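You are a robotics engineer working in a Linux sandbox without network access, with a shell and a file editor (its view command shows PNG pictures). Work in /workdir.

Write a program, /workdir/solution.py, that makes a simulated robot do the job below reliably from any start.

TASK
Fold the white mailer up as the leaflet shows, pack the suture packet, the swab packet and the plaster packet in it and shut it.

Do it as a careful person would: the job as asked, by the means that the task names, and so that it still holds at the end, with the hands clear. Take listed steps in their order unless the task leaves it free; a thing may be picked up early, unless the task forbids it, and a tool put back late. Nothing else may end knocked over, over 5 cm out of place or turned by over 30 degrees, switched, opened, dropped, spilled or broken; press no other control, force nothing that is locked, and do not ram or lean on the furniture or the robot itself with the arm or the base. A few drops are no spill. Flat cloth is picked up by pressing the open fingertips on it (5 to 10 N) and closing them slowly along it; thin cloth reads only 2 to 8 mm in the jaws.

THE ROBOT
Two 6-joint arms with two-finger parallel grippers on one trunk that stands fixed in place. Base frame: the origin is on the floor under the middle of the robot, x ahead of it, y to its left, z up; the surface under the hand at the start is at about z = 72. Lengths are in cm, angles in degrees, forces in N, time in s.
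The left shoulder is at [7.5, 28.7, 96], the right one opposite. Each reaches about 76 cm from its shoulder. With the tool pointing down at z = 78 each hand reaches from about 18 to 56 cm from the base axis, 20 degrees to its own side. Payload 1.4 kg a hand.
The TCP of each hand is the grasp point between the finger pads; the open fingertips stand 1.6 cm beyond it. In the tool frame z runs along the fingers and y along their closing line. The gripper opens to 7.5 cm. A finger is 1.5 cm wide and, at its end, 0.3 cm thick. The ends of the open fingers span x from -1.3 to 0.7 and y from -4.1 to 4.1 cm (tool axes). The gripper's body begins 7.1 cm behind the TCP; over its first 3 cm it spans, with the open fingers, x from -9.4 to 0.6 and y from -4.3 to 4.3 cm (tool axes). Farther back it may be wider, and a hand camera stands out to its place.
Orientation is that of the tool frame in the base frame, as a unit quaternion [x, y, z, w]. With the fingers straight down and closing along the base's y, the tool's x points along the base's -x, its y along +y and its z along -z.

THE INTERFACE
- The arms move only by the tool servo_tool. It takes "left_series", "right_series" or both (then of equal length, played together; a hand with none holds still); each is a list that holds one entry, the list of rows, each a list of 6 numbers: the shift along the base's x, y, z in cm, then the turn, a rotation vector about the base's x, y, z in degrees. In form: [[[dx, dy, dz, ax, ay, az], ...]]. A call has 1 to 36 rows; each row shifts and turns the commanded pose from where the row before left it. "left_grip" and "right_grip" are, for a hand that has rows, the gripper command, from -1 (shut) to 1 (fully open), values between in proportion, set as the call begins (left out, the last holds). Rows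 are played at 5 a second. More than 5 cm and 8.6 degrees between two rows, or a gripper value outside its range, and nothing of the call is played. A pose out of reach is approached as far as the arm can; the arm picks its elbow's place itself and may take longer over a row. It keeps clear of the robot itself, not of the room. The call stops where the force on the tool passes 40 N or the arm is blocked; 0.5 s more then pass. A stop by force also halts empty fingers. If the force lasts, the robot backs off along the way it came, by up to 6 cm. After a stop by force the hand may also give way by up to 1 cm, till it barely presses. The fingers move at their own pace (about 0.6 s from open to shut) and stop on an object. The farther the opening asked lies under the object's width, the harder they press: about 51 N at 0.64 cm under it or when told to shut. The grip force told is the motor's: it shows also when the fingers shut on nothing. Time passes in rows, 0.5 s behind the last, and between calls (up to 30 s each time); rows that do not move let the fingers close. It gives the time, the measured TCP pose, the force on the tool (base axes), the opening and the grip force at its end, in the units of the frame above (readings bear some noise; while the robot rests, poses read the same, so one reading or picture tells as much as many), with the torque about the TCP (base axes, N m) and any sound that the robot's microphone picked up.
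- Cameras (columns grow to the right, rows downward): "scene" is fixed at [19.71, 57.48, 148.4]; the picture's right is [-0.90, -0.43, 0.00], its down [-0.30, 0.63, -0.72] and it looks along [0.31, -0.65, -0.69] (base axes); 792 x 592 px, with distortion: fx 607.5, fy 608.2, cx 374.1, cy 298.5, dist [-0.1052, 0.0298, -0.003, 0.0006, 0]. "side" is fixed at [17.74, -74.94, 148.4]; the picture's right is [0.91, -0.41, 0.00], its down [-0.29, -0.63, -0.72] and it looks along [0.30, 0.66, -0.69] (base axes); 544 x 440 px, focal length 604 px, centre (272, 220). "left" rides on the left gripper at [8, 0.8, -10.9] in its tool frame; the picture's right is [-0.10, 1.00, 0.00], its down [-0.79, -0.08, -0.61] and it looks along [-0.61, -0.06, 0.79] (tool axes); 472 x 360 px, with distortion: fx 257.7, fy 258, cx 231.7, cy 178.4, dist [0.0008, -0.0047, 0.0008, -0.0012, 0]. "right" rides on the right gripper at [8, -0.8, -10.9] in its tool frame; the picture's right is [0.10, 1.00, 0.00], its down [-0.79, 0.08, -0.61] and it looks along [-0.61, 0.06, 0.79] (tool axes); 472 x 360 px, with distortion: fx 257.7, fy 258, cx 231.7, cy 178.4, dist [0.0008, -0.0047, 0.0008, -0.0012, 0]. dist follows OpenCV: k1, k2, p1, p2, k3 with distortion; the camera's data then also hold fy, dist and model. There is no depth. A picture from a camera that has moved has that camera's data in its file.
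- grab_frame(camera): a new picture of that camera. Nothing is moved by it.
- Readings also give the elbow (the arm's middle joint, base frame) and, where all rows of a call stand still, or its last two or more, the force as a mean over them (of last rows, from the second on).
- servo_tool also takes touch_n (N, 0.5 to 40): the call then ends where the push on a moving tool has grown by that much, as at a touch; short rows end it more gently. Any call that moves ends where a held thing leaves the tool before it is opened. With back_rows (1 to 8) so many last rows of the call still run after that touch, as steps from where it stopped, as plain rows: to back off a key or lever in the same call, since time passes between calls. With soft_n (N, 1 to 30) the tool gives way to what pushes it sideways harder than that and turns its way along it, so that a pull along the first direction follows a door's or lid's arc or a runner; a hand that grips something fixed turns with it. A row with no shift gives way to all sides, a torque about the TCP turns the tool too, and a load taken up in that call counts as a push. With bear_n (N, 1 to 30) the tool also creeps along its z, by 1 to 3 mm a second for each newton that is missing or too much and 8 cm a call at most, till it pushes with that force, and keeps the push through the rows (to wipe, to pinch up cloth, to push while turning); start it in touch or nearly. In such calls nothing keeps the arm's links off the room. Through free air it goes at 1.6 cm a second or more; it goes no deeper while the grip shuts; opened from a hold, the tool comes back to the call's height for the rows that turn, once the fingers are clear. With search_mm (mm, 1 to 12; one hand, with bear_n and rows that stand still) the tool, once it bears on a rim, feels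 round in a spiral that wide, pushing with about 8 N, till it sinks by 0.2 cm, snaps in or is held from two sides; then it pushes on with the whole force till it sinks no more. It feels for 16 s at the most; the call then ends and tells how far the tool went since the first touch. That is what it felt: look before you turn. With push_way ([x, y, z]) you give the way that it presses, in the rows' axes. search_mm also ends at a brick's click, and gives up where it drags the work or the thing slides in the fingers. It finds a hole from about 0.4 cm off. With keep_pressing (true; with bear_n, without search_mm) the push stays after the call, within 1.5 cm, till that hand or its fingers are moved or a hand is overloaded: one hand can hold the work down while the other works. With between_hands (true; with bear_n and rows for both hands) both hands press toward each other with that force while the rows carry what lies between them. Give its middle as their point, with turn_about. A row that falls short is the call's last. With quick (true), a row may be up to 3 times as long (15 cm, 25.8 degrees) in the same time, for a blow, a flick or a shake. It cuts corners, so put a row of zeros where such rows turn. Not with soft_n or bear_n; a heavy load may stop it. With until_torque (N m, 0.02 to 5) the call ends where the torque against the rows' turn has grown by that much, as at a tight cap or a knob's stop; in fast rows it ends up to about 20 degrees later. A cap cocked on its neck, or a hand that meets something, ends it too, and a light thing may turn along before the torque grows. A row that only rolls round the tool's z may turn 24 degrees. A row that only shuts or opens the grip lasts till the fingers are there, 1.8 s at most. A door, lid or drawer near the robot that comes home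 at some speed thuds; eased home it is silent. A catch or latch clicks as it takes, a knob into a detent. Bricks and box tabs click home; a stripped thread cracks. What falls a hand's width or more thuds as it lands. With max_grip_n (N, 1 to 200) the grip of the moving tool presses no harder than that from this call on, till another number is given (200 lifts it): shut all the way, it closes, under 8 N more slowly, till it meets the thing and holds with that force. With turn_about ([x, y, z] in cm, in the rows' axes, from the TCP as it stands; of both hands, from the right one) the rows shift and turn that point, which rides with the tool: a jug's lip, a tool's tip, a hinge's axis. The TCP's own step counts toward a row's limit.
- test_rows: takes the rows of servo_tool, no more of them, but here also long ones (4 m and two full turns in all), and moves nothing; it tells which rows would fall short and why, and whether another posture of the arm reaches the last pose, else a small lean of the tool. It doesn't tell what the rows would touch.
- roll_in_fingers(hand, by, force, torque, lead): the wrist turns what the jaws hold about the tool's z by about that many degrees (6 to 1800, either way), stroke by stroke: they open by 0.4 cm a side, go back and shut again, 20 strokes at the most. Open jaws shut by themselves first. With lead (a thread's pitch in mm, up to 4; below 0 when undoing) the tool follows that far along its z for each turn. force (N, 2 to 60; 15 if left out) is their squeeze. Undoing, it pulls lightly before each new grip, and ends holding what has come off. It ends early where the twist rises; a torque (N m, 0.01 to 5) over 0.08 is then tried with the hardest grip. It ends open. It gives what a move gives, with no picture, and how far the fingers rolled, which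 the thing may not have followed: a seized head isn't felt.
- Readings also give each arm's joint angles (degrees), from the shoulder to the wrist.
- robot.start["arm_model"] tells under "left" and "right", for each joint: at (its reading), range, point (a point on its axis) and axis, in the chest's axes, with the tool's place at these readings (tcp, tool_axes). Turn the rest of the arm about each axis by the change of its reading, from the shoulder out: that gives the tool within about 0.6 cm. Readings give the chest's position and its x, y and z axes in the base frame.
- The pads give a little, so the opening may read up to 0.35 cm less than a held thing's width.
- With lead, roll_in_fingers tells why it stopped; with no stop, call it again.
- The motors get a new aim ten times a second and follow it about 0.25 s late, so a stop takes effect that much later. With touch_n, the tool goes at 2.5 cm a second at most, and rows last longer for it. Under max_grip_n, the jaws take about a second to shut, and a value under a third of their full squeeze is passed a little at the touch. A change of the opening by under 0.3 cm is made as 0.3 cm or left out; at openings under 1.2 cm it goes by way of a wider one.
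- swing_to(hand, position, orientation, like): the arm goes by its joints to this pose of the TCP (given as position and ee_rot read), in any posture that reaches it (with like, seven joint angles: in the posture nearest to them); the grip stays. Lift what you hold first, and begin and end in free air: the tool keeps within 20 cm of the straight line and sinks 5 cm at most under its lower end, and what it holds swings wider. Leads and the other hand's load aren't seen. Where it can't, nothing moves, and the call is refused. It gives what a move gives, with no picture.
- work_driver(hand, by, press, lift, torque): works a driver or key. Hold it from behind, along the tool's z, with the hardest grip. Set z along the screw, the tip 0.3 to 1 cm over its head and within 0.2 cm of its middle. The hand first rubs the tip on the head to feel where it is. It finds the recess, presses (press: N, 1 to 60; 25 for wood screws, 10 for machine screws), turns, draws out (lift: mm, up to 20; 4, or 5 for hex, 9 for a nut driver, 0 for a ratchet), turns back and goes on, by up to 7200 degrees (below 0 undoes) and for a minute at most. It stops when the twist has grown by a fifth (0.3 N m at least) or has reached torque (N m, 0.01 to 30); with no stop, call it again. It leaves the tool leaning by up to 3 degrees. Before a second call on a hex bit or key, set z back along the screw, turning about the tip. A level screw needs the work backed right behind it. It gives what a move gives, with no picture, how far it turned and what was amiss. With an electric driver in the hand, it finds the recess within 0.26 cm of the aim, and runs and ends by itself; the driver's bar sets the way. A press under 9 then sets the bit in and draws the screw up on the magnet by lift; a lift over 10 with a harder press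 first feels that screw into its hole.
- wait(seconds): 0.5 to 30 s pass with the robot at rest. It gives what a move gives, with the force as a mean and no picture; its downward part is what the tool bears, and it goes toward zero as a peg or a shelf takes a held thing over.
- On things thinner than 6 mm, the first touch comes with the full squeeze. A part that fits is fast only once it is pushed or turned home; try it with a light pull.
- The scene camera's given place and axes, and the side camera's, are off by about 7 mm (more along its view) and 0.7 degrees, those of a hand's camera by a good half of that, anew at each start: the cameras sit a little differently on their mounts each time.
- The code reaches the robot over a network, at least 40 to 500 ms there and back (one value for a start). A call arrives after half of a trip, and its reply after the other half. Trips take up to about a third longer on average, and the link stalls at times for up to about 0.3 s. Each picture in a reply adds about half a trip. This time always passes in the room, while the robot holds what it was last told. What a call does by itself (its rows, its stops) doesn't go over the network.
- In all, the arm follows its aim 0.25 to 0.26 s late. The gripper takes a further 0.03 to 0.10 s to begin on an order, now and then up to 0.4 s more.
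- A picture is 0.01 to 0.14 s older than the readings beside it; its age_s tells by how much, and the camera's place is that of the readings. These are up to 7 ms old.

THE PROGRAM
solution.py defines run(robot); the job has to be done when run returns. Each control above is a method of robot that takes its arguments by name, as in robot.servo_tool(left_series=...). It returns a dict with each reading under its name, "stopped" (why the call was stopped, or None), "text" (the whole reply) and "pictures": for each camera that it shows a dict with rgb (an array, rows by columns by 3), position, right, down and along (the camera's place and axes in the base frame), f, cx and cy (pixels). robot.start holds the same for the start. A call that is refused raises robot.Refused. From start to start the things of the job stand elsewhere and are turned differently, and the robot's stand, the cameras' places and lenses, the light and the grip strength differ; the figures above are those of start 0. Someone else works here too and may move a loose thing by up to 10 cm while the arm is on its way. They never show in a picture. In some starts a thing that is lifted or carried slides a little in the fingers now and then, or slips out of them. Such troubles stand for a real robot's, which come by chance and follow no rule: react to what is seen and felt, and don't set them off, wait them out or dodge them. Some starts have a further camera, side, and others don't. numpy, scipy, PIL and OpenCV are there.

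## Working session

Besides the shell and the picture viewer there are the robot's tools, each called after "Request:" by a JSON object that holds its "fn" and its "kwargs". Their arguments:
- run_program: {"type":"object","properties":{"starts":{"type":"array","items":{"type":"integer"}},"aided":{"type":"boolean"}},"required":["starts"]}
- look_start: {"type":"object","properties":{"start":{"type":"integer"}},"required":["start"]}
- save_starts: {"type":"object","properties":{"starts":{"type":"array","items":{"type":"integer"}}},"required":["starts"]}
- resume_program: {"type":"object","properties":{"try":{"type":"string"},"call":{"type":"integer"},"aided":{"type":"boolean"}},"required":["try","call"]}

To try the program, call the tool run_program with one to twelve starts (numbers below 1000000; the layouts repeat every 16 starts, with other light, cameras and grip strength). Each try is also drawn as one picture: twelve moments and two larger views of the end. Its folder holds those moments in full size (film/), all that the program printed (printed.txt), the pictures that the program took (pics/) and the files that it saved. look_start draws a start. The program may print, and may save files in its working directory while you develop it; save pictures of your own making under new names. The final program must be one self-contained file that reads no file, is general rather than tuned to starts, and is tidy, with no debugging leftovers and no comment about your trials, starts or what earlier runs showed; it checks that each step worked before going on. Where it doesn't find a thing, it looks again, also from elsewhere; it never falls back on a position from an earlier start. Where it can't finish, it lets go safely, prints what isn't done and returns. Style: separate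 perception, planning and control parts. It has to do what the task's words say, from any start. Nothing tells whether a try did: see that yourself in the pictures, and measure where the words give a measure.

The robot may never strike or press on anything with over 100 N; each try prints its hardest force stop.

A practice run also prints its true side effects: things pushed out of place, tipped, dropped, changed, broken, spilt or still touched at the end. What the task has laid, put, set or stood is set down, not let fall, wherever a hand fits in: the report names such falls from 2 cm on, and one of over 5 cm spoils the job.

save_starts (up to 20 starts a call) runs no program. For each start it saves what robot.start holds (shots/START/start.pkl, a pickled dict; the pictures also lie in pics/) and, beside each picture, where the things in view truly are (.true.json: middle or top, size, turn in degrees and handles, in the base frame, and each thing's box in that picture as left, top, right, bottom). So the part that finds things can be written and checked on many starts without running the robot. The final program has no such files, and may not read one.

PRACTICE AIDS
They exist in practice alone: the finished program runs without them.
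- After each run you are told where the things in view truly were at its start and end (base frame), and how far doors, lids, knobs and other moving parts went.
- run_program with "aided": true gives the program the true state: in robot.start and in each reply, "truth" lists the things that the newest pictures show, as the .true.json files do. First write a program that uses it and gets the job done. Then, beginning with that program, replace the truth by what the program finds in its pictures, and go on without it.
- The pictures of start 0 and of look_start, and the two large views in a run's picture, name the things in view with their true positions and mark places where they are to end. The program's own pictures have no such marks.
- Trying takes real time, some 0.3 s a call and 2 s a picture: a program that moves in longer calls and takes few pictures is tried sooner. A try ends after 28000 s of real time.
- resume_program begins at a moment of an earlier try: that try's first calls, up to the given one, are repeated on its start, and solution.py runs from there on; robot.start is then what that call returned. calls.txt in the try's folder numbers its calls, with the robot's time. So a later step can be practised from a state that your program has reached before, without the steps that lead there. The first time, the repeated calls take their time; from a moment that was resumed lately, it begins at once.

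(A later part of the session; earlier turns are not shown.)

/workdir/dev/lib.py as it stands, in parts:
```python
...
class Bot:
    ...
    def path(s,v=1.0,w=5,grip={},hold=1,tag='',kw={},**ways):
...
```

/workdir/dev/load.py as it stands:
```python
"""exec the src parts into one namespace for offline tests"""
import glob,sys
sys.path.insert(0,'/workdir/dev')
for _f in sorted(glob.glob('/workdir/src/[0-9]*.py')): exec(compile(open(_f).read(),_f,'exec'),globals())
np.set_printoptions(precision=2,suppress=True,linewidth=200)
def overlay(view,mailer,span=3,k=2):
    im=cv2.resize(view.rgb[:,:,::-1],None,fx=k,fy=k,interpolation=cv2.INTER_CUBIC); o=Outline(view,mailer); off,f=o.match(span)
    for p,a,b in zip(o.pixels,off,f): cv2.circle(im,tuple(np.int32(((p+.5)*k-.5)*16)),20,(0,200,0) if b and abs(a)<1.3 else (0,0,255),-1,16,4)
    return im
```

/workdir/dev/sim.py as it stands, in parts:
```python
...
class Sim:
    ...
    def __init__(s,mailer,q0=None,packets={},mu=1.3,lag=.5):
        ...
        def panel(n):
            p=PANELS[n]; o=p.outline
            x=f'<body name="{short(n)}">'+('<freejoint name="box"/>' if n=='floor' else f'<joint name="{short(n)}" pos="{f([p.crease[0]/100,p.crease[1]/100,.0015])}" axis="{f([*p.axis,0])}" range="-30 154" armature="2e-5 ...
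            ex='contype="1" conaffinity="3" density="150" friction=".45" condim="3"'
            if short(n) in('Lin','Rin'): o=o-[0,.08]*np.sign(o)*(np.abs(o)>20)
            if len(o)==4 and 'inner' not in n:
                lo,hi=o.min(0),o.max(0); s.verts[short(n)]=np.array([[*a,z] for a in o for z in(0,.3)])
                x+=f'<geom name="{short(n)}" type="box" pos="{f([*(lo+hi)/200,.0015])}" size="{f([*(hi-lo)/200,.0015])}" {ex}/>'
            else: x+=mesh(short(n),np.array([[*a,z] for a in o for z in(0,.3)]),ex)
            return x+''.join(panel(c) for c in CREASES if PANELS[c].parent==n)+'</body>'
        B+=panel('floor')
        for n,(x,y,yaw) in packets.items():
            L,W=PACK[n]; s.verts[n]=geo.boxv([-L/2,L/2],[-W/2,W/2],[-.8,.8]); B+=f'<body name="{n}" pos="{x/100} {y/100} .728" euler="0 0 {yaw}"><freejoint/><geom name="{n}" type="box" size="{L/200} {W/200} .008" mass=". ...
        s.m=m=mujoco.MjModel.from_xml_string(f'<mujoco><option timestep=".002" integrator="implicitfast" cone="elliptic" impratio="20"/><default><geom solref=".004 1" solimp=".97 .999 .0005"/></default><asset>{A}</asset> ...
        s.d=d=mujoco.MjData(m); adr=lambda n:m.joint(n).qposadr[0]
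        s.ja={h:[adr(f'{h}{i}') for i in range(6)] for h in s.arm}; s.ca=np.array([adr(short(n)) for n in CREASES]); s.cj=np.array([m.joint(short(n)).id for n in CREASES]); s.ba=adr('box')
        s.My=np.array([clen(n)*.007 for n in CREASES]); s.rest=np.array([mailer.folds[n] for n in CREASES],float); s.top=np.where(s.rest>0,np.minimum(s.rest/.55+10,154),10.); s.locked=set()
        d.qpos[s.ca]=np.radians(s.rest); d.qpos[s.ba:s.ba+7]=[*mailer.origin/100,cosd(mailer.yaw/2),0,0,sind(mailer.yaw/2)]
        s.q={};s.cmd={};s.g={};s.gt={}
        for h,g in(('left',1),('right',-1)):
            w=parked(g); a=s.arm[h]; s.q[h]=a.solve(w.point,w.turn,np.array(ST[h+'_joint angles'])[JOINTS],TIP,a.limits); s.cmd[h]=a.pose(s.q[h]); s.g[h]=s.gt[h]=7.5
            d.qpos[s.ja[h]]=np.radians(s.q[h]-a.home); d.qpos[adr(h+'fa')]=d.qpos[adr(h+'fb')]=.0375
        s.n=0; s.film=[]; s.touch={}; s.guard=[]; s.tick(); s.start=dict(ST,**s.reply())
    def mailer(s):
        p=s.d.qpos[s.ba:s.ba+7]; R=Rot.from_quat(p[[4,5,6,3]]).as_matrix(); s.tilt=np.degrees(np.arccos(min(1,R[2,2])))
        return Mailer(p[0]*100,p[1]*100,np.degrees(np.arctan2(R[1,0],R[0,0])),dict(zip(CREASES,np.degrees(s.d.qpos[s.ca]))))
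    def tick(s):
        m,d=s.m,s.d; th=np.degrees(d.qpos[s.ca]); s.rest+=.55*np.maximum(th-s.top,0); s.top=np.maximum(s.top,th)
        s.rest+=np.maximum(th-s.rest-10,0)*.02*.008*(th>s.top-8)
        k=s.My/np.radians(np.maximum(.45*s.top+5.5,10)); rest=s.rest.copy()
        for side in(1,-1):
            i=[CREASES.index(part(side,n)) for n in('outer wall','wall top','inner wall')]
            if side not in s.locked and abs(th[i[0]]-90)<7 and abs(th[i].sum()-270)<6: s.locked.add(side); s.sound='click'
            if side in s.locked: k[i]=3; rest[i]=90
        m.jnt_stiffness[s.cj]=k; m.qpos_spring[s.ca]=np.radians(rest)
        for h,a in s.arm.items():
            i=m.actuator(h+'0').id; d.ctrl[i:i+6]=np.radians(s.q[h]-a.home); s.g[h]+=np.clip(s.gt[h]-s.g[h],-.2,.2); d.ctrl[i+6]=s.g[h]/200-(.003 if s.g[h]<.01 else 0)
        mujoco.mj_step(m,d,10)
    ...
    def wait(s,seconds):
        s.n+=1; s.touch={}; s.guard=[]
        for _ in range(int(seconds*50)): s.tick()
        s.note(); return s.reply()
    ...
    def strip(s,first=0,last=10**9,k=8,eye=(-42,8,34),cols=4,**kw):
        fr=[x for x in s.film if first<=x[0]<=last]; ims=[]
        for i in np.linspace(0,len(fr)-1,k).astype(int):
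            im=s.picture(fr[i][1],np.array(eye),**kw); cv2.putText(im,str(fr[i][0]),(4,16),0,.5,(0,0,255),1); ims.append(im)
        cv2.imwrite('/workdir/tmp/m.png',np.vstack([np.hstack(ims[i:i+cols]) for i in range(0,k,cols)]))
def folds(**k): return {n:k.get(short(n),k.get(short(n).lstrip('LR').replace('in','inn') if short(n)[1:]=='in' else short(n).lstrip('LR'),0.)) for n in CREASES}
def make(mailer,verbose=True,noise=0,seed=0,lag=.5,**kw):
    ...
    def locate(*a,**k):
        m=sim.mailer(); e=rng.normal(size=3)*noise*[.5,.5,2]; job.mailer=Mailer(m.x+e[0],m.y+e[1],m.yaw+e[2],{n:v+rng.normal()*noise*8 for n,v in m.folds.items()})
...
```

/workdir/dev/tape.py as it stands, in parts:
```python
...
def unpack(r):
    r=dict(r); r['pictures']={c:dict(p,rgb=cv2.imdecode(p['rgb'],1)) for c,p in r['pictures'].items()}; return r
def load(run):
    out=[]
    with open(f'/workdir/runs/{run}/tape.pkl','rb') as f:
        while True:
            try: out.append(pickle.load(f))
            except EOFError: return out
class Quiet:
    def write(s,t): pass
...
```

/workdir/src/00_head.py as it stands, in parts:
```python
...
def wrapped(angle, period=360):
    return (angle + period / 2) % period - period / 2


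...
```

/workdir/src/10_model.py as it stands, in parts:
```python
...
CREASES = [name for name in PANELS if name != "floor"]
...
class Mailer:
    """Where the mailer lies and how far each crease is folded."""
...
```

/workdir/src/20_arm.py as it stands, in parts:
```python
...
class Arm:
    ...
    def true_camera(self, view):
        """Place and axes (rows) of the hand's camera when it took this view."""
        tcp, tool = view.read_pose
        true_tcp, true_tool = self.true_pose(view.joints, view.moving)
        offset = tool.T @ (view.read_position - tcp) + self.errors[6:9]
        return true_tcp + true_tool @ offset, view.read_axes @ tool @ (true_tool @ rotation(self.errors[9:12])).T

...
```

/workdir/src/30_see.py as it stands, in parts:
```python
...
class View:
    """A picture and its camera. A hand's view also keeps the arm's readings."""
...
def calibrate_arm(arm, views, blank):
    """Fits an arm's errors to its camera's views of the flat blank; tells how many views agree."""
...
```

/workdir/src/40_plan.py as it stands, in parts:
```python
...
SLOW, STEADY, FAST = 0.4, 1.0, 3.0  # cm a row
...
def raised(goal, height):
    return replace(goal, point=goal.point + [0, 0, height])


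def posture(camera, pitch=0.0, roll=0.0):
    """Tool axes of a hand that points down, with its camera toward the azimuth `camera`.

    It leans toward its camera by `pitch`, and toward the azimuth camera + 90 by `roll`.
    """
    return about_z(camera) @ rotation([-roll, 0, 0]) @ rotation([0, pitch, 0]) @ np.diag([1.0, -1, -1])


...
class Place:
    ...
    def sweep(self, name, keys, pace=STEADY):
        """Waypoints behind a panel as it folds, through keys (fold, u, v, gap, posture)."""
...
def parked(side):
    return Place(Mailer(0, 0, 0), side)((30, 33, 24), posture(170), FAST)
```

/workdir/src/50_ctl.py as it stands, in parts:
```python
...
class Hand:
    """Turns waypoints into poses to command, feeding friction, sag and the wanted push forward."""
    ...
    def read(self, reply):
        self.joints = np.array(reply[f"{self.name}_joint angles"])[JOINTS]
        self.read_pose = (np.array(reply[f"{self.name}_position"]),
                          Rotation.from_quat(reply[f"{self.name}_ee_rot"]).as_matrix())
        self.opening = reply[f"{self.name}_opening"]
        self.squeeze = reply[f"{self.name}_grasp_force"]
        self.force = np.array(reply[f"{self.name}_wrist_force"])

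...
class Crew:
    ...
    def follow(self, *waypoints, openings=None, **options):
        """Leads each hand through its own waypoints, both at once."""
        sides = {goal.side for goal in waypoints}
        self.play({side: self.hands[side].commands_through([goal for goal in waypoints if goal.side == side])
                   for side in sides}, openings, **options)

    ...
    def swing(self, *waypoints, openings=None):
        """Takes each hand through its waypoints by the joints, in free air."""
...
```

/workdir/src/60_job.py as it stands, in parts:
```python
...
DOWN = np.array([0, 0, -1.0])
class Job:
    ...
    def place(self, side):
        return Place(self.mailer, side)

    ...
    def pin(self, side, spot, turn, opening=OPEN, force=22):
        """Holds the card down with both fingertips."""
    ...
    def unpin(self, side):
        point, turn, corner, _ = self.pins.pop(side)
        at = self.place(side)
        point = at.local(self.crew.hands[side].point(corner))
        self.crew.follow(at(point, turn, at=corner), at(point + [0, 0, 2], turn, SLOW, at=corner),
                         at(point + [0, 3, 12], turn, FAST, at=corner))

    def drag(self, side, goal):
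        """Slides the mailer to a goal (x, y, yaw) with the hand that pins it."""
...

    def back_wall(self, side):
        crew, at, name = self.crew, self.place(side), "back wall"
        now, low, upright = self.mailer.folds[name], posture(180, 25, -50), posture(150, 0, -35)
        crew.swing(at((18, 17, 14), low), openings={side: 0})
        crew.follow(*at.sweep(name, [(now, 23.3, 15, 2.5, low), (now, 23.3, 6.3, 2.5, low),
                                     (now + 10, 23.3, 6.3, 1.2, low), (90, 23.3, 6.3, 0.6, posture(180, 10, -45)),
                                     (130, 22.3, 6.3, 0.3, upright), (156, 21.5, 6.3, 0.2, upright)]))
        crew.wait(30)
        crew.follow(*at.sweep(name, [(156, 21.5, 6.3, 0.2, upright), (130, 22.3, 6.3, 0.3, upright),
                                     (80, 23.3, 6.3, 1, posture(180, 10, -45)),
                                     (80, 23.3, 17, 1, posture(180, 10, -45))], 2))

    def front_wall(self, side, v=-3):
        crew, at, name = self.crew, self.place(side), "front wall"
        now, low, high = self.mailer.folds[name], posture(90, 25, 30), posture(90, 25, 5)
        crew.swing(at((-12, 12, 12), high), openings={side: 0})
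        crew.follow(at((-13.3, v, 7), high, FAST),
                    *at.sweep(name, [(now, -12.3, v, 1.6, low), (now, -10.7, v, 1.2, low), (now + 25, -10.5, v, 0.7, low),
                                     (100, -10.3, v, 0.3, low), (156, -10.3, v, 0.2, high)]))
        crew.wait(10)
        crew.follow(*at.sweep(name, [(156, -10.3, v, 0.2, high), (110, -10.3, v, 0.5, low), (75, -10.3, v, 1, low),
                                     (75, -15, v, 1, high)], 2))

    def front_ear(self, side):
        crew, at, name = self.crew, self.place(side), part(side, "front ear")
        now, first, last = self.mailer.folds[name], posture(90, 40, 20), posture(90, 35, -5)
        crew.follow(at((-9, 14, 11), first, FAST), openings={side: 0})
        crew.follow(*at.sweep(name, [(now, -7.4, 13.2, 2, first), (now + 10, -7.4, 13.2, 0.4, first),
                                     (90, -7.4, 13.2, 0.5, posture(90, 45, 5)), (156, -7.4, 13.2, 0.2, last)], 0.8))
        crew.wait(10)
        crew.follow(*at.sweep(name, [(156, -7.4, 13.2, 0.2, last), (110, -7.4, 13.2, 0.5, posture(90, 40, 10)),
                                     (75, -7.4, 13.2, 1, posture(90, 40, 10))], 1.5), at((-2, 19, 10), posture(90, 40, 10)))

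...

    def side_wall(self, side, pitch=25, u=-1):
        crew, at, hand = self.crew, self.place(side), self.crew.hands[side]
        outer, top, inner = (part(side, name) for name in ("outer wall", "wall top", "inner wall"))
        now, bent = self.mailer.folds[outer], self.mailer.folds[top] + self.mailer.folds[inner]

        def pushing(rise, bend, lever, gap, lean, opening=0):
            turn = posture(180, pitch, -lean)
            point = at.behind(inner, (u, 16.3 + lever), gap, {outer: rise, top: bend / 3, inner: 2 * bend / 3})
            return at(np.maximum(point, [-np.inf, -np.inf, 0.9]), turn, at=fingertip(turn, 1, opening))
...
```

```bash
cd /workdir
python3 - <<'E'
p='dev/sim.py'; s=open(p).read()
a=s.index("        m,d=s.m,s.d; th=np.degrees(d.qpos[s.ca]); s.rest+="); b=s.index("        for side in(1,-1):\n            i=[CREASES")
s=s[:a]+'''        m,d=s.m,s.d; th=np.degrees(d.qpos[s.ca]); s.rest+=.68*np.maximum(th-s.top,0)*(th>25)+.1*np.maximum(th-s.top,0)*(th<=25); s.top=np.maximum(s.top,th)
        k=s.My/np.radians(np.maximum(s.top-s.rest,10)); rest=s.rest.copy(); m.dof_frictionloss[m.jnt_dofadr[s.cj]]=s.My*.07
'''+s[b:]
s=s.replace("s.rest=np.array([mailer.folds[n] for n in CREASES],float); s.top=np.where(s.rest>0,np.minimum(s.rest/.55+10,154),10.)","s.rest=np.array([mailer.folds[n] for n in CREASES],float); s.top=np.where(s.rest>0,np.minimum(s.rest/.68+23,154),10.)")
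s=s.replace('''stiffness=".5"/>')''','''stiffness=".5" frictionloss=".001" solreffriction=".004 1" solimpfriction=".99 .999 .001"/>')''')
open(p,'w').write(s)
p='src/60_job.py'; s=open(p).read()
a=s.index("    def back_wall("); b=s.index("    def front_ear(")
s=s[:a]+'''    def back_wall(self, side):
        crew, at, name = self.crew, self.place(side), "back wall"
        now, low, high = self.mailer.folds[name], posture(180, 25, -50), posture(180, 10, -45)
        over = [(90, 23.3, 6.3, 0.6, high), (122, 21, 6.3, 0.4, posture(140, 0, -30)), (128, 15, 4, 0.4, posture(100, 15, -15)),
                (132, 10.8, 2, 0.3, posture(90, 20, -10)), (152, 10.8, 2, 0.1, posture(90, 20, 0))]
        crew.swing(at((18, 17, 14), low), openings={side: 0})
        crew.follow(*at.sweep(name, [(now, 23.3, 15, 2.5, low), (now, 23.3, 6.3, 2.5, low), (now + 10, 23.3, 6.3, 1.2, low), *over]))
        crew.follow(replace(at.sweep(name, over)[-1], push=12 * DOWN))
        crew.follow(*at.sweep(name, [*over[::-1], (80, 23.3, 6.3, 1, high), (80, 23.3, 17, 1, high)]))

    def front_wall(self, side, v=0):
        crew, at, name = self.crew, self.place(side), "front wall"
        now, low, high = self.mailer.folds[name], posture(90, 25, 30), posture(90, 25, 5)
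        over = [(max(now + 25, 80), -10.3, v, 0.7, low), (110, -10.3, v, 0.3, low), (152, -10.6, v, 0.1, high)]
        crew.swing(at((-12, 12, 12), high), openings={side: 0})
        crew.follow(at((-13.3, v, 7), high, FAST), *at.sweep(name, [(now, -12.3, v, 1.6, low), (now, -10.7, v, 1.2, low), *over]))
        crew.follow(replace(at.sweep(name, over)[-1], push=12 * DOWN))
        crew.follow(*at.sweep(name, [*over[:0:-1], (80, -10.3, v, 1, low), (80, -15, v, 1, high)]))

'''+s[b:]
s=s.replace("        crew.wait(10)\n","")
open(p,'w').write(s)
E
cat > tmp/t3.py <<'E'
import sys; sys.path.insert(0,'/workdir/dev')
from sim import *
sim,job=make(Mailer(37,0,0,folds(front=18,back=8)),mu=.8)
job.pin(-1,(0,18.5),posture(90,38)); job.locate(); n=sim.n; job.back_wall(1); job.unpin(-1); job.crew.swing(parked(-1)); job.locate()
job.pin(1,(-1.5,0),posture(90),force=10); job.drag(1,np.array([42,0,0.])); job.unpin(1); job.locate()
job.pin(-1,(0,15.5),posture(90,38)); job.front_wall(1)
E
time python3 tmp/t3.py | cut -c1-220
```

```text
1 t5 box 37.0 -0.0 0.0 TILT3 | back=4 |  
3 t10 box 37.0 -0.0 -0.0 |  | r.fa0>Rin:11.3 r.fb0>Rin:13.8 
4 t13 box 37.0 0.0 0.0 |  | r.fa0>Rin:13.4 r.fb0>Rin:15.0 
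5 t19 box 37.2 -0.0 -0.7 TILT5 | back=11 Rout=3 | r.fa0>Rin:13.4 r.fb0>Rin:25.1 l.fb0>tuck:3.9 
6 t26 box 37.2 0.0 -0.7 | back=4 Rout=-0 | l.fb0>tuck:2.1 r.fa0>Rin:13.4 r.fb0>Rin:17.4 
7 t32 box 37.2 0.0 -0.5 |  | r.fa0>Rin:13.7 r.fb0>Rin:13.7 
8 t33 box 37.2 0.0 -0.5 |  | r.fa0>Rin:13.7 r.fb0>Rin:13.6 
9 t35 box 37.2 0.0 -0.5 |  | r.fa0>Rin:13.7 r.fb0>Rin:13.6 
10 t41 box 37.2 0.0 -0.4 |  | r.fa0>Rin:13.7 r.fb0>Rin:13.7 
11 t46 box 37.1 0.0 -0.3 |  | r.fa0>Rin:13.7 r.fb0>Rin:13.7 
12 t49 box 37.1 0.0 -0.3 TILT3 |  | r.fa0>Rin:12.6 r.fb0>Rin:12.9 
16 t64 box 37.1 0.0 -0.3 |  | l.fb0>front:11.6 
17 t67 box 41.5 -0.0 0.1 |  | l.fa0>floor:11.6 l.fb0>floor:5.2 
18 t70 box 41.5 -0.0 0.1 TILT3 |  | l.fa0>floor:1.6 
21 t80 box 41.5 -0.0 0.1 |  | r.fa0>Rout:12.2 r.fb0>Rout:13.5 
22 t83 box 41.5 0.0 0.1 |  | r.fa0>Rout:13.4 r.fb0>Rout:13.6 
23 t90 box 41.7 0.0 -0.5 | front=113 | r.fa0>Rout:13.5 r.fb0>Rout:16.1 l.fa0>front:7.3 l.fa1>front:4.7 GUARD 2.2 motor beam 
24 t92 box 41.7 0.0 -0.6 | front=144 | l.fa0>front:3.4 r.fa0>Rout:14.0 r.fb0>Rout:13.3 
25 t93 box 41.7 0.0 -0.6 | front=147 Lfe=-3 Rfe=-3 | l.fa0>front:12.5 r.fa0>Rout:13.8 r.fb0>Rout:13.0 
26 t99 box 41.8 0.0 -0.8 | front=88 Lfe=-0 Rfe=-0 | l.fa0>front:11.4 l.fb0>front:0.1 r.fa0>Rout:14.3 r.fb0>Rout:12.8 
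real	0m31.436s
user	0m29.910s
sys	0m0.204s
```

```bash
cd /workdir && cat > tmp/t3.py <<'E'
import sys; sys.path.insert(0,'/workdir/dev')
from sim import *
sim,job=make(Mailer(37,0,0,folds(front=18,back=17)),mu=.8)
job.pin(-1,(0,18.5),posture(90,38)); job.locate(); n=sim.n; job.back_wall(1); sim.strip(n+2,k=8,eye=(-10,50,30),at=(3,0,10))
E
time python3 tmp/t3.py | cut -c1-220
```

```text
1 t5 box 37.1 -0.0 0.0 TILT12 | back=13 |  
3 t10 box 37.0 -0.0 -0.0 |  | r.fa0>Rin:11.1 r.fb0>Rin:13.8 
4 t13 box 37.0 0.0 0.0 |  | r.fa0>Rin:13.2 r.fb0>Rin:15.0 
5 t19 box 37.0 -0.0 -0.1 TILT4 | back=23 Rout=3 | r.fa0>Rin:13.4 r.fb0>Rin:16.0 l.fb1>lid:2.3 
6 t26 box 36.8 -0.0 0.5 TILT5 | back=92 lid=7 | l.fb1>lid:1.0 r.fa0>Rin:13.8 r.fb0>Rin:15.2 l.fb0>lid:1.0 l.fa0>Lwing:1.0 l.fa0>lid:0.4 
7 t32 box 36.7 0.0 0.8 | back=136 lid=1 Rout=-0 | l.fa0>lid:0.1 l.fb0>lid:3.6 r.fa0>Rin:14.1 r.fb0>Rin:14.2 l.fb0>back:4.5 
8 t33 box 36.7 0.0 0.8 |  | l.fb0>back:2.8 r.fa0>Rin:13.3 r.fb0>Rin:11.2 
9 t34 box 36.7 0.0 0.9 | back=146 | l.fb0>back:5.5 r.fa0>Rin:13.5 r.fb0>Rin:13.6 
10 t41 box 36.6 0.0 1.3 | back=101 | l.fb0>back:5.3 r.fa0>Rin:13.6 r.fb0>Rin:14.3 l.fb0>lid:2.2 l.fb0>tuck:0.3 
11 t46 box 36.5 0.0 1.4 | back=83 | l.fb0>tuck:0.1 r.fa0>Rin:13.8 r.fb0>Rin:13.8 l.fb1>tuck:0.1 
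real	0m21.545s
user	0m21.334s
sys	0m0.258s
```

View /workdir/tmp/m.png

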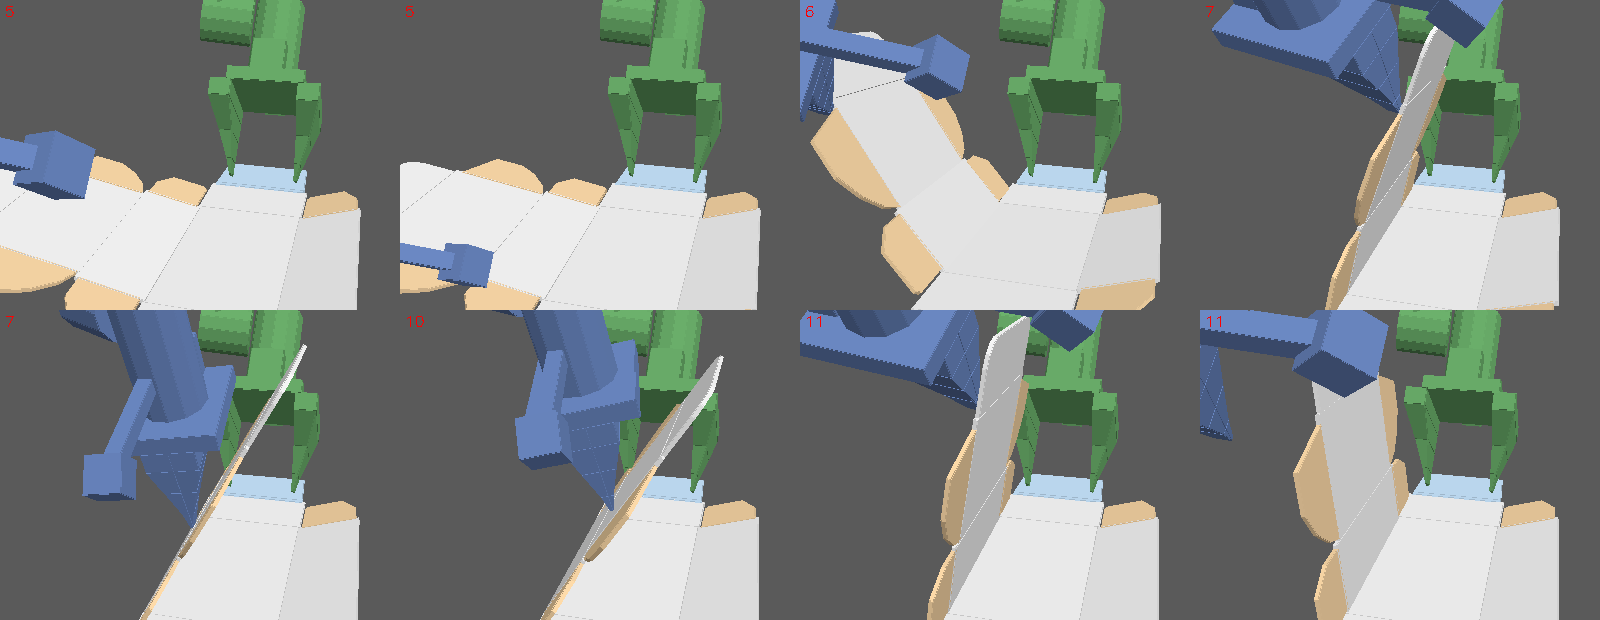

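```bash
cd /workdir && python3 - <<'E'
p='src/60_job.py'; s=open(p).read()
a=s.index("    def side_wall(")
s=s[:a]+'''    def straighten_walls(self, side):
        """Nudges the front and back walls upright, which lowers the ears."""
        crew, at = self.crew, self.place(side)
        for name, u, turn in (("front wall", -10.3, posture(90, 25, 20)), ("back wall", 21, posture(180, 10, -45))):
            keys = [(75, u, 17, 1, turn), (75, u, 5, 1, turn), (97, u, 5, 0, turn)]
            way = at.sweep(name, keys)
            crew.swing(replace(way[0], point=way[0].point + [0, 0, 6]), openings={side: 0})
            crew.follow(*way, *way[::-1], raised(way[0], 6))

'''+s[a:]
s=s.replace("def side_wall(self, side, pitch=25, u=-1)","def side_wall(self, side, pitch=28, u=-1.5)")
open(p,'w').write(s)
E
cat > tmp/t3.py <<'E'
import sys; sys.path.insert(0,'/workdir/dev')
from sim import *
sim,job=make(Mailer(42,0,0,folds(front=75,back=74,fe=80,be=80,lid=3,inn=15,top=4)),mu=.8); sim.top[:2]=147; sim.rest[:2]=83,81
job.pin(1,(0,15.5),posture(90,38)); job.locate(); job.straighten_walls(-1); job.unpin(1); job.locate(); sim.all=True
job.crew.swing(parked(1))
job.pin(-1,(-1,4),posture(90,18),opening=3,force=15); job.locate(); job.side_wall(1); job.unpin(-1);job.crew.swing(parked(-1)); job.locate()
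job.pin(1,(-1,4),posture(90,18),opening=3,force=15); job.locate(); job.side_wall(-1); job.unpin(1)
E
time python3 tmp/t3.py | cut -c1-250
```

```text
1 t5 box 42.0 0.0 -0.0 | front=80 |  
3 t10 box 42.0 -0.0 0.0 | back=76 | l.fa0>Lout:13.4 l.fb0>Lout:11.3 
4 t13 box 42.0 -0.0 0.0 |  | l.fa0>Lout:13.7 l.fb0>Lout:17.6 
5 t20 box 42.0 -0.0 0.1 | front=87 back=79 | l.fa0>Lout:13.7 l.fb0>Lout:17.7 r.fb1>front:0.5 r.fb0>front:1.8 
6 t23 box 42.0 -0.0 0.1 |  | l.fa0>Lout:13.5 l.fb0>Lout:17.5 
7 t28 box 42.1 -0.0 0.1 | front=85 | l.fa0>Lout:13.4 l.fb0>Lout:17.6 
8 t34 box 41.9 -0.1 -0.4 | back=85 lid=18 Lwing=-20 | l.fa0>Lout:13.3 l.fb0>Lout:22.1 r.fa2>tuck:1.3 l.fa2>Lwing:1.9 l.fa3>Lwing:1.9 r.fb1>tuck:3.0 
9 t41 box 41.9 -0.1 -0.4 | back=81 lid=4 Lwing=-0 | l.fa2>Lwing:1.6 l.fa3>Lwing:1.6 l.fa0>Lout:13.3 l.fb0>Lout:21.4 r.fb1>tuck:1.9 r.fa2>tuck:1.2 
10 t44 box 41.9 -0.1 -0.4 |  | l.fa0>Lout:12.2 l.fb0>Lout:10.6 
12 t53 box 41.3 4.0 5.6 | back=83 |  
13 t56 box 41.3 4.5 6.1 | back=73 lid=16 tuck=3 | r.j5>tuck:7.3 
14 t58 box 41.3 4.5 6.2 | back=22 lid=80 tuck=5 Rfe=43 | r.j5>tuck:6.7 r.fa2>Rfe:3.5 r.fa0>floor:17.7 
15 t62 box 41.3 4.5 6.2 | front=82 Rfe=46 | r.j5>tuck:3.9 r.fa0>floor:19.3 r.fa2>Rfe:1.6 
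16 t63 box 41.3 4.5 6.2 |  | r.j5>tuck:3.7 r.fa0>floor:19.4 r.fa2>Rfe:1.3 
17 t69 box 41.3 4.5 6.2 | Lout=58 Ltop=17 Lin=29 Rfe=50 | r.j5>tuck:3.7 r.fa0>floor:19.6 r.fa2>Rfe:1.3 l.fb1>Lin:1.4 l.fb0>Lin:0.9 Lfe>Lout:0.1 
18 t70 box 41.3 4.5 6.2 | Lfe=82 Ltop=21 Lin=34 | l.fb0>Lin:1.1 r.j5>tuck:3.7 r.fa0>floor:19.6 r.fa2>Rfe:1.1 
19 t71 box 41.3 4.5 6.2 | Lout=64 | l.fb0>Lin:1.0 r.j5>tuck:3.6 r.fa0>floor:19.6 r.fa2>Rfe:1.1 
20 t73 box 41.3 4.5 6.2 | front=80 Lfe=88 Lbe=84 Lout=84 Ltop=50 Lin=45 | l.fb0>Lin:1.5 r.j5>tuck:3.6 r.fa0>floor:19.6 r.fa2>Rfe:1.0 Lfe>Lout:0.2 Lbe>Lout:0.2 
21 t74 box 41.3 4.5 6.2 | Lfe=92 Ltop=61 Lin=50 | l.fb0>Lin:2.6 r.j5>tuck:3.6 r.fa0>floor:19.5 r.fa2>Rfe:1.4 Lfe>Lout:0.1 Lfe>Lin:5.3 
22 t76 box 41.3 4.5 6.2 | Lfe=90 Lbe=88 Lout=88 Ltop=71 Lin=59 | l.fb0>Lin:3.4 r.j5>tuck:3.6 r.fa0>floor:19.5 r.fa2>Rfe:1.5 Lfe>Lin:9.1 Lbe>Lout:0.2 Lfe>Lout:0.2 l.fa1>Lout:0.8 Lfe>Ltop:1.7 
23 t77 box 41.3 4.5 6.2 | Lfe=92 Ltop=69 Lin=76 | l.fa1>Lout:2.9 l.fb0>Lin:2.3 r.j5>tuck:3.6 r.fa0>floor:19.5 r.fa2>Rfe:1.2 Lfe>Ltop:4.5 Lfe>Lin:3.3 Lbe>Lout:0.2 
24 t78 box 41.3 4.5 6.2 | Ltop=66 Lin=95 | l.fa1>Lout:2.0 l.fa2>Lout:1.4 l.fb0>Lin:2.9 r.j5>tuck:3.7 r.fa0>floor:20.0 r.fa2>Rfe:1.4 Lfe>Ltop:12.9 Lfe>Lin:8.0 Lbe>Lout:0.2 
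25 t79 box 41.3 4.5 6.3 | front=82 Ltop=84 | l.fa1>Lout:15.8 l.fa2>Lout:11.7 l.fb0>Lin:13.8 l.fb1>Lin:6.9 r.j5>tuck:3.8 r.fa0>floor:19.8 r.fa2>Rfe:1.9 Lfe>Lout:6.8 Lfe>Ltop:436.2 Lfe>Lin:39.9 Lbe>Lout:0.2 l.fb2>Lin:6.1 l.fa0>Lout:4.2 click
26 t80 box 41.3 4.5 6.2 | Ltop=89 Lin=92 Rfe=47 | l.fa0>Lout:6.3 l.fa1>Lout:13.5 l.fa2>Lout:12.3 l.fb0>Lin:7.7 l.fb1>Lin:9.9 l.fb2>Lin:6.8 r.j5>tuck:3.6 r.fa0>floor:19.3 r.fa2>Rfe:2.0 Lfe>Ltop:260.1 Lfe>Lin:37.8 Lbe>Lout:0.2 
27 t82 box 41.3 4.5 6.2 | Lfe=90 | l.fa0>Lout:4.2 l.fa1>Lout:10.4 l.fa2>Lout:10.0 l.fb0>Lin:4.7 l.fb1>Lin:11.0 l.fb2>Lin:8.8 r.j5>tuck:3.7 r.fa0>floor:20.0 r.fa2>Rfe:2.1 Lfe>Ltop:47.5 Lfe>Lin:5.3 Lbe>Lout:0.1 Lfe>Lout:0.7 
28 t83 box 41.3 4.5 6.2 |  | r.j5>tuck:3.5 r.fa0>floor:19.1 r.fa2>Rfe:1.9 Lfe>Ltop:11.0 Lfe>Lin:1.4 Lbe>Lout:0.2 
29 t86 box 41.3 4.5 6.2 | back=37 lid=39 tuck=0 | r.j5>tuck:3.5 r.fa0>floor:24.5 r.fa2>Rfe:1.7 Lfe>Ltop:5.0 Lfe>Lin:0.1 Lbe>Lout:0.1 Lfe>Lout:0.3 Lbe>Ltop:4.8 
30 t89 box 40.2 3.5 7.9 | front=85 Rfe=76 | r.fa0>floor:13.6 r.fa2>Rfe:2.4 Lfe>Lout:0.1 Lfe>Ltop:3.1 Lbe>Ltop:2.4 r.fb0>floor:3.3 
31 t94 box 40.2 3.5 7.9 |  | Lfe>Lout:0.1 Lfe>Ltop:0.6 Lbe>Ltop:2.1 Lbe>Lout:0.1 
32 t97 box 40.2 3.5 7.9 |  | Lfe>Lout:0.1 Lfe>Ltop:0.3 Lbe>Lout:0.1 Lbe>Ltop:2.1 
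33 t100 box 40.2 3.5 7.9 |  | Lfe>Lout:0.1 Lfe>Ltop:0.2 Lbe>Lout:0.1 Lbe>Ltop:2.1 
34 t102 box 40.2 3.5 7.9 |  | Lfe>Lout:0.1 Lfe>Ltop:0.2 Lbe>Lout:0.1 Lbe>Ltop:2.1 l.fa0>floor:8.1 l.fb0>floor:10.8 
35 t106 box 40.2 3.5 7.9 |  | l.fa0>floor:8.4 l.fb0>floor:11.7 Lfe>Lout:0.1 Lfe>Ltop:0.2 Lbe>Lout:0.1 Lbe>Ltop:2.1 
36 t107 box 40.2 3.5 7.9 |  | l.fa0>floor:8.2 l.fb0>floor:11.9 Lfe>Lout:0.1 Lfe>Ltop:0.2 Lbe>Lout:0.1 Lbe>Ltop:2.1 
37 t113 box 40.2 3.5 7.9 | Rfe=83 Rout=58 Rtop=18 Rin=30 | l.fa0>floor:8.0 l.fb0>floor:12.5 Lfe>Lout:0.1 Lfe>Ltop:0.3 Lbe>Lout:0.1 Lbe>Ltop:2.1 r.fa0>Rin:1.2 r.fa1>Rin:1.6 Rfe>Rout:0.2 
38 t114 box 40.2 3.5 7.9 | Rout=55 Rtop=22 Rin=36 | l.fa0>floor:7.4 l.fb0>floor:12.6 r.fa0>Rin:1.2 Lfe>Lout:0.1 Lfe>Ltop:0.3 Lbe>Lout:0.1 Lbe>Ltop:2.1 
39 t115 box 40.2 3.5 7.9 | Rout=63 | l.fa0>floor:7.4 l.fb0>floor:12.7 r.fa0>Rin:1.0 Lfe>Lout:0.1 Lfe>Ltop:0.2 Lbe>Lout:0.1 Lbe>Ltop:2.1 Rfe>Rout:0.1 
40 t117 box 40.2 3.5 7.9 | Rfe=89 Rbe=86 Rout=86 Rtop=51 Rin=44 | l.fa0>floor:7.3 l.fb0>floor:12.9 r.fa0>Rin:1.6 Lfe>Lout:0.1 Lfe>Ltop:0.3 Rfe>Rout:0.2 Lbe>Lout:0.1 Lbe>Ltop:2.1 Rbe>Rout:0.2 GUARD 2.2 j5 fa3 
41 t119 box 40.2 3.5 7.9 | Rbe=84 Rout=82 Rtop=71 | l.fa0>floor:7.0 l.fb0>floor:13.0 r.fa0>Rin:1.6 Lfe>Lout:0.1 Lfe>Ltop:0.2 Rfe>Rout:0.2 Lbe>Lout:0.1 Lbe>Ltop:2.1 Rfe>Rin:0.9 GUARD 1.9 j5 fa3 
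42 t120 box 40.2 3.5 7.9 | Rbe=88 Rout=88 Rtop=89 Rin=42 | l.fa0>floor:6.9 l.fb0>floor:13.1 r.fa0>Rin:1.9 Lfe>Lout:0.2 Rfe>Rout:0.2 Rfe>Rin:0.9 Lbe>Lout:0.1 Lbe>Ltop:2.1 Rbe>Rout:0.2 r.fb1>Rout:0.6 GUARD 0.4 l4 j5 
43 t121 box 40.2 3.5 7.9 | Rtop=92 Rin=54 | l.fa0>floor:6.8 l.fb0>floor:13.3 r.fa0>Rin:2.2 r.fb1>Rout:1.9 Lfe>Lout:0.1 Rfe>Rout:0.3 Lbe>Ltop:1.2 Rbe>Rtop:2.6 Rfe>Rtop:0.9 Lbe>Lout:0.1 r.fb2>Rout:0.9 GUARD 1.1 l4 j5 
44 t122 box 40.2 3.5 7.9 | Rin=72 | l.fa0>floor:6.8 l.fb0>floor:13.5 r.fa0>Rin:2.2 Lfe>Lout:0.1 Lbe>Lout:0.2 Lbe>Ltop:0.8 Rbe>Rtop:1.8 r.fb1>Rout:1.3 r.fb2>Rout:1.5 Rfe>Rout:0.1 r.fb0>Rout:0.1 GUARD 1.9 l4 j5 
45 t123 box 40.2 3.5 7.9 | Rin=90 | l.fa0>floor:6.8 l.fb0>floor:13.5 r.fa0>Rin:3.6 r.fa1>Rin:8.1 r.fa2>Rin:8.2 r.fb0>Rout:3.8 r.fb1>Rout:8.6 r.fb2>Rout:8.4 Lfe>Lout:0.1 Rfe>Rout:0.3 Rfe>Rin:0.8 Lbe>Lout:0.1 Lbe>Ltop:0.8 Rbe>Rout:0.1 Rbe>Rtop:1.4 GUAR
46 t125 box 40.2 3.5 8.0 |  | l.fa0>floor:6.7 l.fb0>floor:13.2 r.fa0>Rin:3.5 r.fa1>Rin:8.2 r.fa2>Rin:8.3 r.fb0>Rout:5.2 r.fb1>Rout:9.3 r.fb2>Rout:9.2 Lfe>Lout:0.1 Rfe>Rout:0.3 Rfe>Rin:0.9 Lbe>Lout:0.1 Lbe>Ltop:0.8 Rbe>Rout:0.1 Rbe>Rtop:1.5 
47 t126 box 40.2 3.5 8.0 |  | l.fa0>floor:7.2 l.fb0>floor:14.9 r.fa0>Rin:3.7 r.fa1>Rin:8.2 r.fa2>Rin:8.3 r.fb0>Rout:4.1 r.fb1>Rout:8.6 r.fb2>Rout:8.5 Lfe>Lout:0.1 Rfe>Rout:0.2 Rfe>Rin:0.9 Lbe>Lout:0.1 Lbe>Ltop:0.8 Rbe>Rtop:1.4 Rbe>Rout:0.1 
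48 t127 box 40.2 3.5 8.0 |  | l.fa0>floor:6.6 l.fb0>floor:13.9 Lfe>Lout:0.1 Rfe>Rout:0.1 Lbe>Lout:0.1 Lbe>Ltop:1.0 Rbe>Rout:0.2 Rbe>Rtop:1.0 
49 t130 box 40.2 3.5 8.0 |  | l.fa0>floor:6.3 l.fb0>floor:13.9 Lfe>Lout:0.1 Rfe>Rout:0.1 Lbe>Lout:0.1 Lbe>Ltop:1.0 Rbe>Rout:0.1 Rbe>Rtop:1.0 
50 t133 box 40.2 3.5 8.0 |  | l.fa0>floor:5.7 l.fb0>floor:13.2 Lfe>Lout:0.1 Rfe>Rout:0.1 Lbe>Lout:0.1 Lbe>Ltop:1.0 Rbe>Rout:0.1 Rbe>Rtop:1.0 GUARD 1.9 j5 fa3 
real	0m27.941s
user	0m27.761s
sys	0m0.207s
```

```bash
cd /workdir && cat > dev/views.py <<'E'
"""views of a run with the true mailer at each: list of (call, side/camera, View, Mailer); arms are calibrated from the first 14 hand views"""
from load import *
import tape
def collect(run,cal=True):
    T=[(n,a,tape.unpack(r) if n in('grab_frame','start') else r) for n,a,r in tape.load(run)]; start=T[0][2]; hands={s:Hand(start,s) for s in(1,-1)}; truth={}; out=[]
    for i,(n,a,r) in enumerate(T):
        for t in r.get('truth') or []: truth[t['name']]=t
        if 'left_position' in r:
            for h in hands.values():
                q=h.joints; h.read(r); d=h.joints-q; h.moving=np.where(np.abs(d)>.3,np.sign(d),h.moving)
        if n=='grab_frame':
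            c=a['camera']; v=View(r['pictures'][c]); m=truth['white mailer']; s={'left':1,'right':-1}.get(c,c)
            M=Mailer(*m['centre'][:2],wrapped(m['yaw']+90),{k:truth.get('white mailer '+k,{}).get('now',0.) for k in CREASES})
            if s in hands: h=hands[s]; v.read_pose,v.joints,v.moving=h.read_pose,h.joints,h.moving
            out.append((i,s,v,M))
    if cal:
        for s,h in hands.items():
            own=[o for o in out if o[1]==s]; calibrate_arm(h.arm,[o[2] for o in own[:7]],own[0][3])
            for o in own: o[2].position,o[2].axes=h.arm.true_camera(o[2])
    return out,hands
E
cat > tmp/t4.py <<'E'
import sys; sys.path.insert(0,'/workdir/dev')
from views import *
from sim import short
V,H=collect('030_start3'); V=V[14:]; print([(i,s) for i,s,_,_ in V])
ims=[overlay(v,M,k=1.5) for i,s,v,M in V[-6:-2]]
cv2.imwrite('tmp/m.png',np.vstack([np.hstack(ims[:2]),np.hstack(ims[2:])]))
E
python3 tmp/t4.py
```

```text
[(38, 1), (40, 1), (72, 1), (74, 1), (89, 1), (91, 1), (99, 1), (101, 1), (110, 1), (112, 1), (127, 1), (129, 1), (135, -1), (137, -1), (150, -1), (152, -1)]
```

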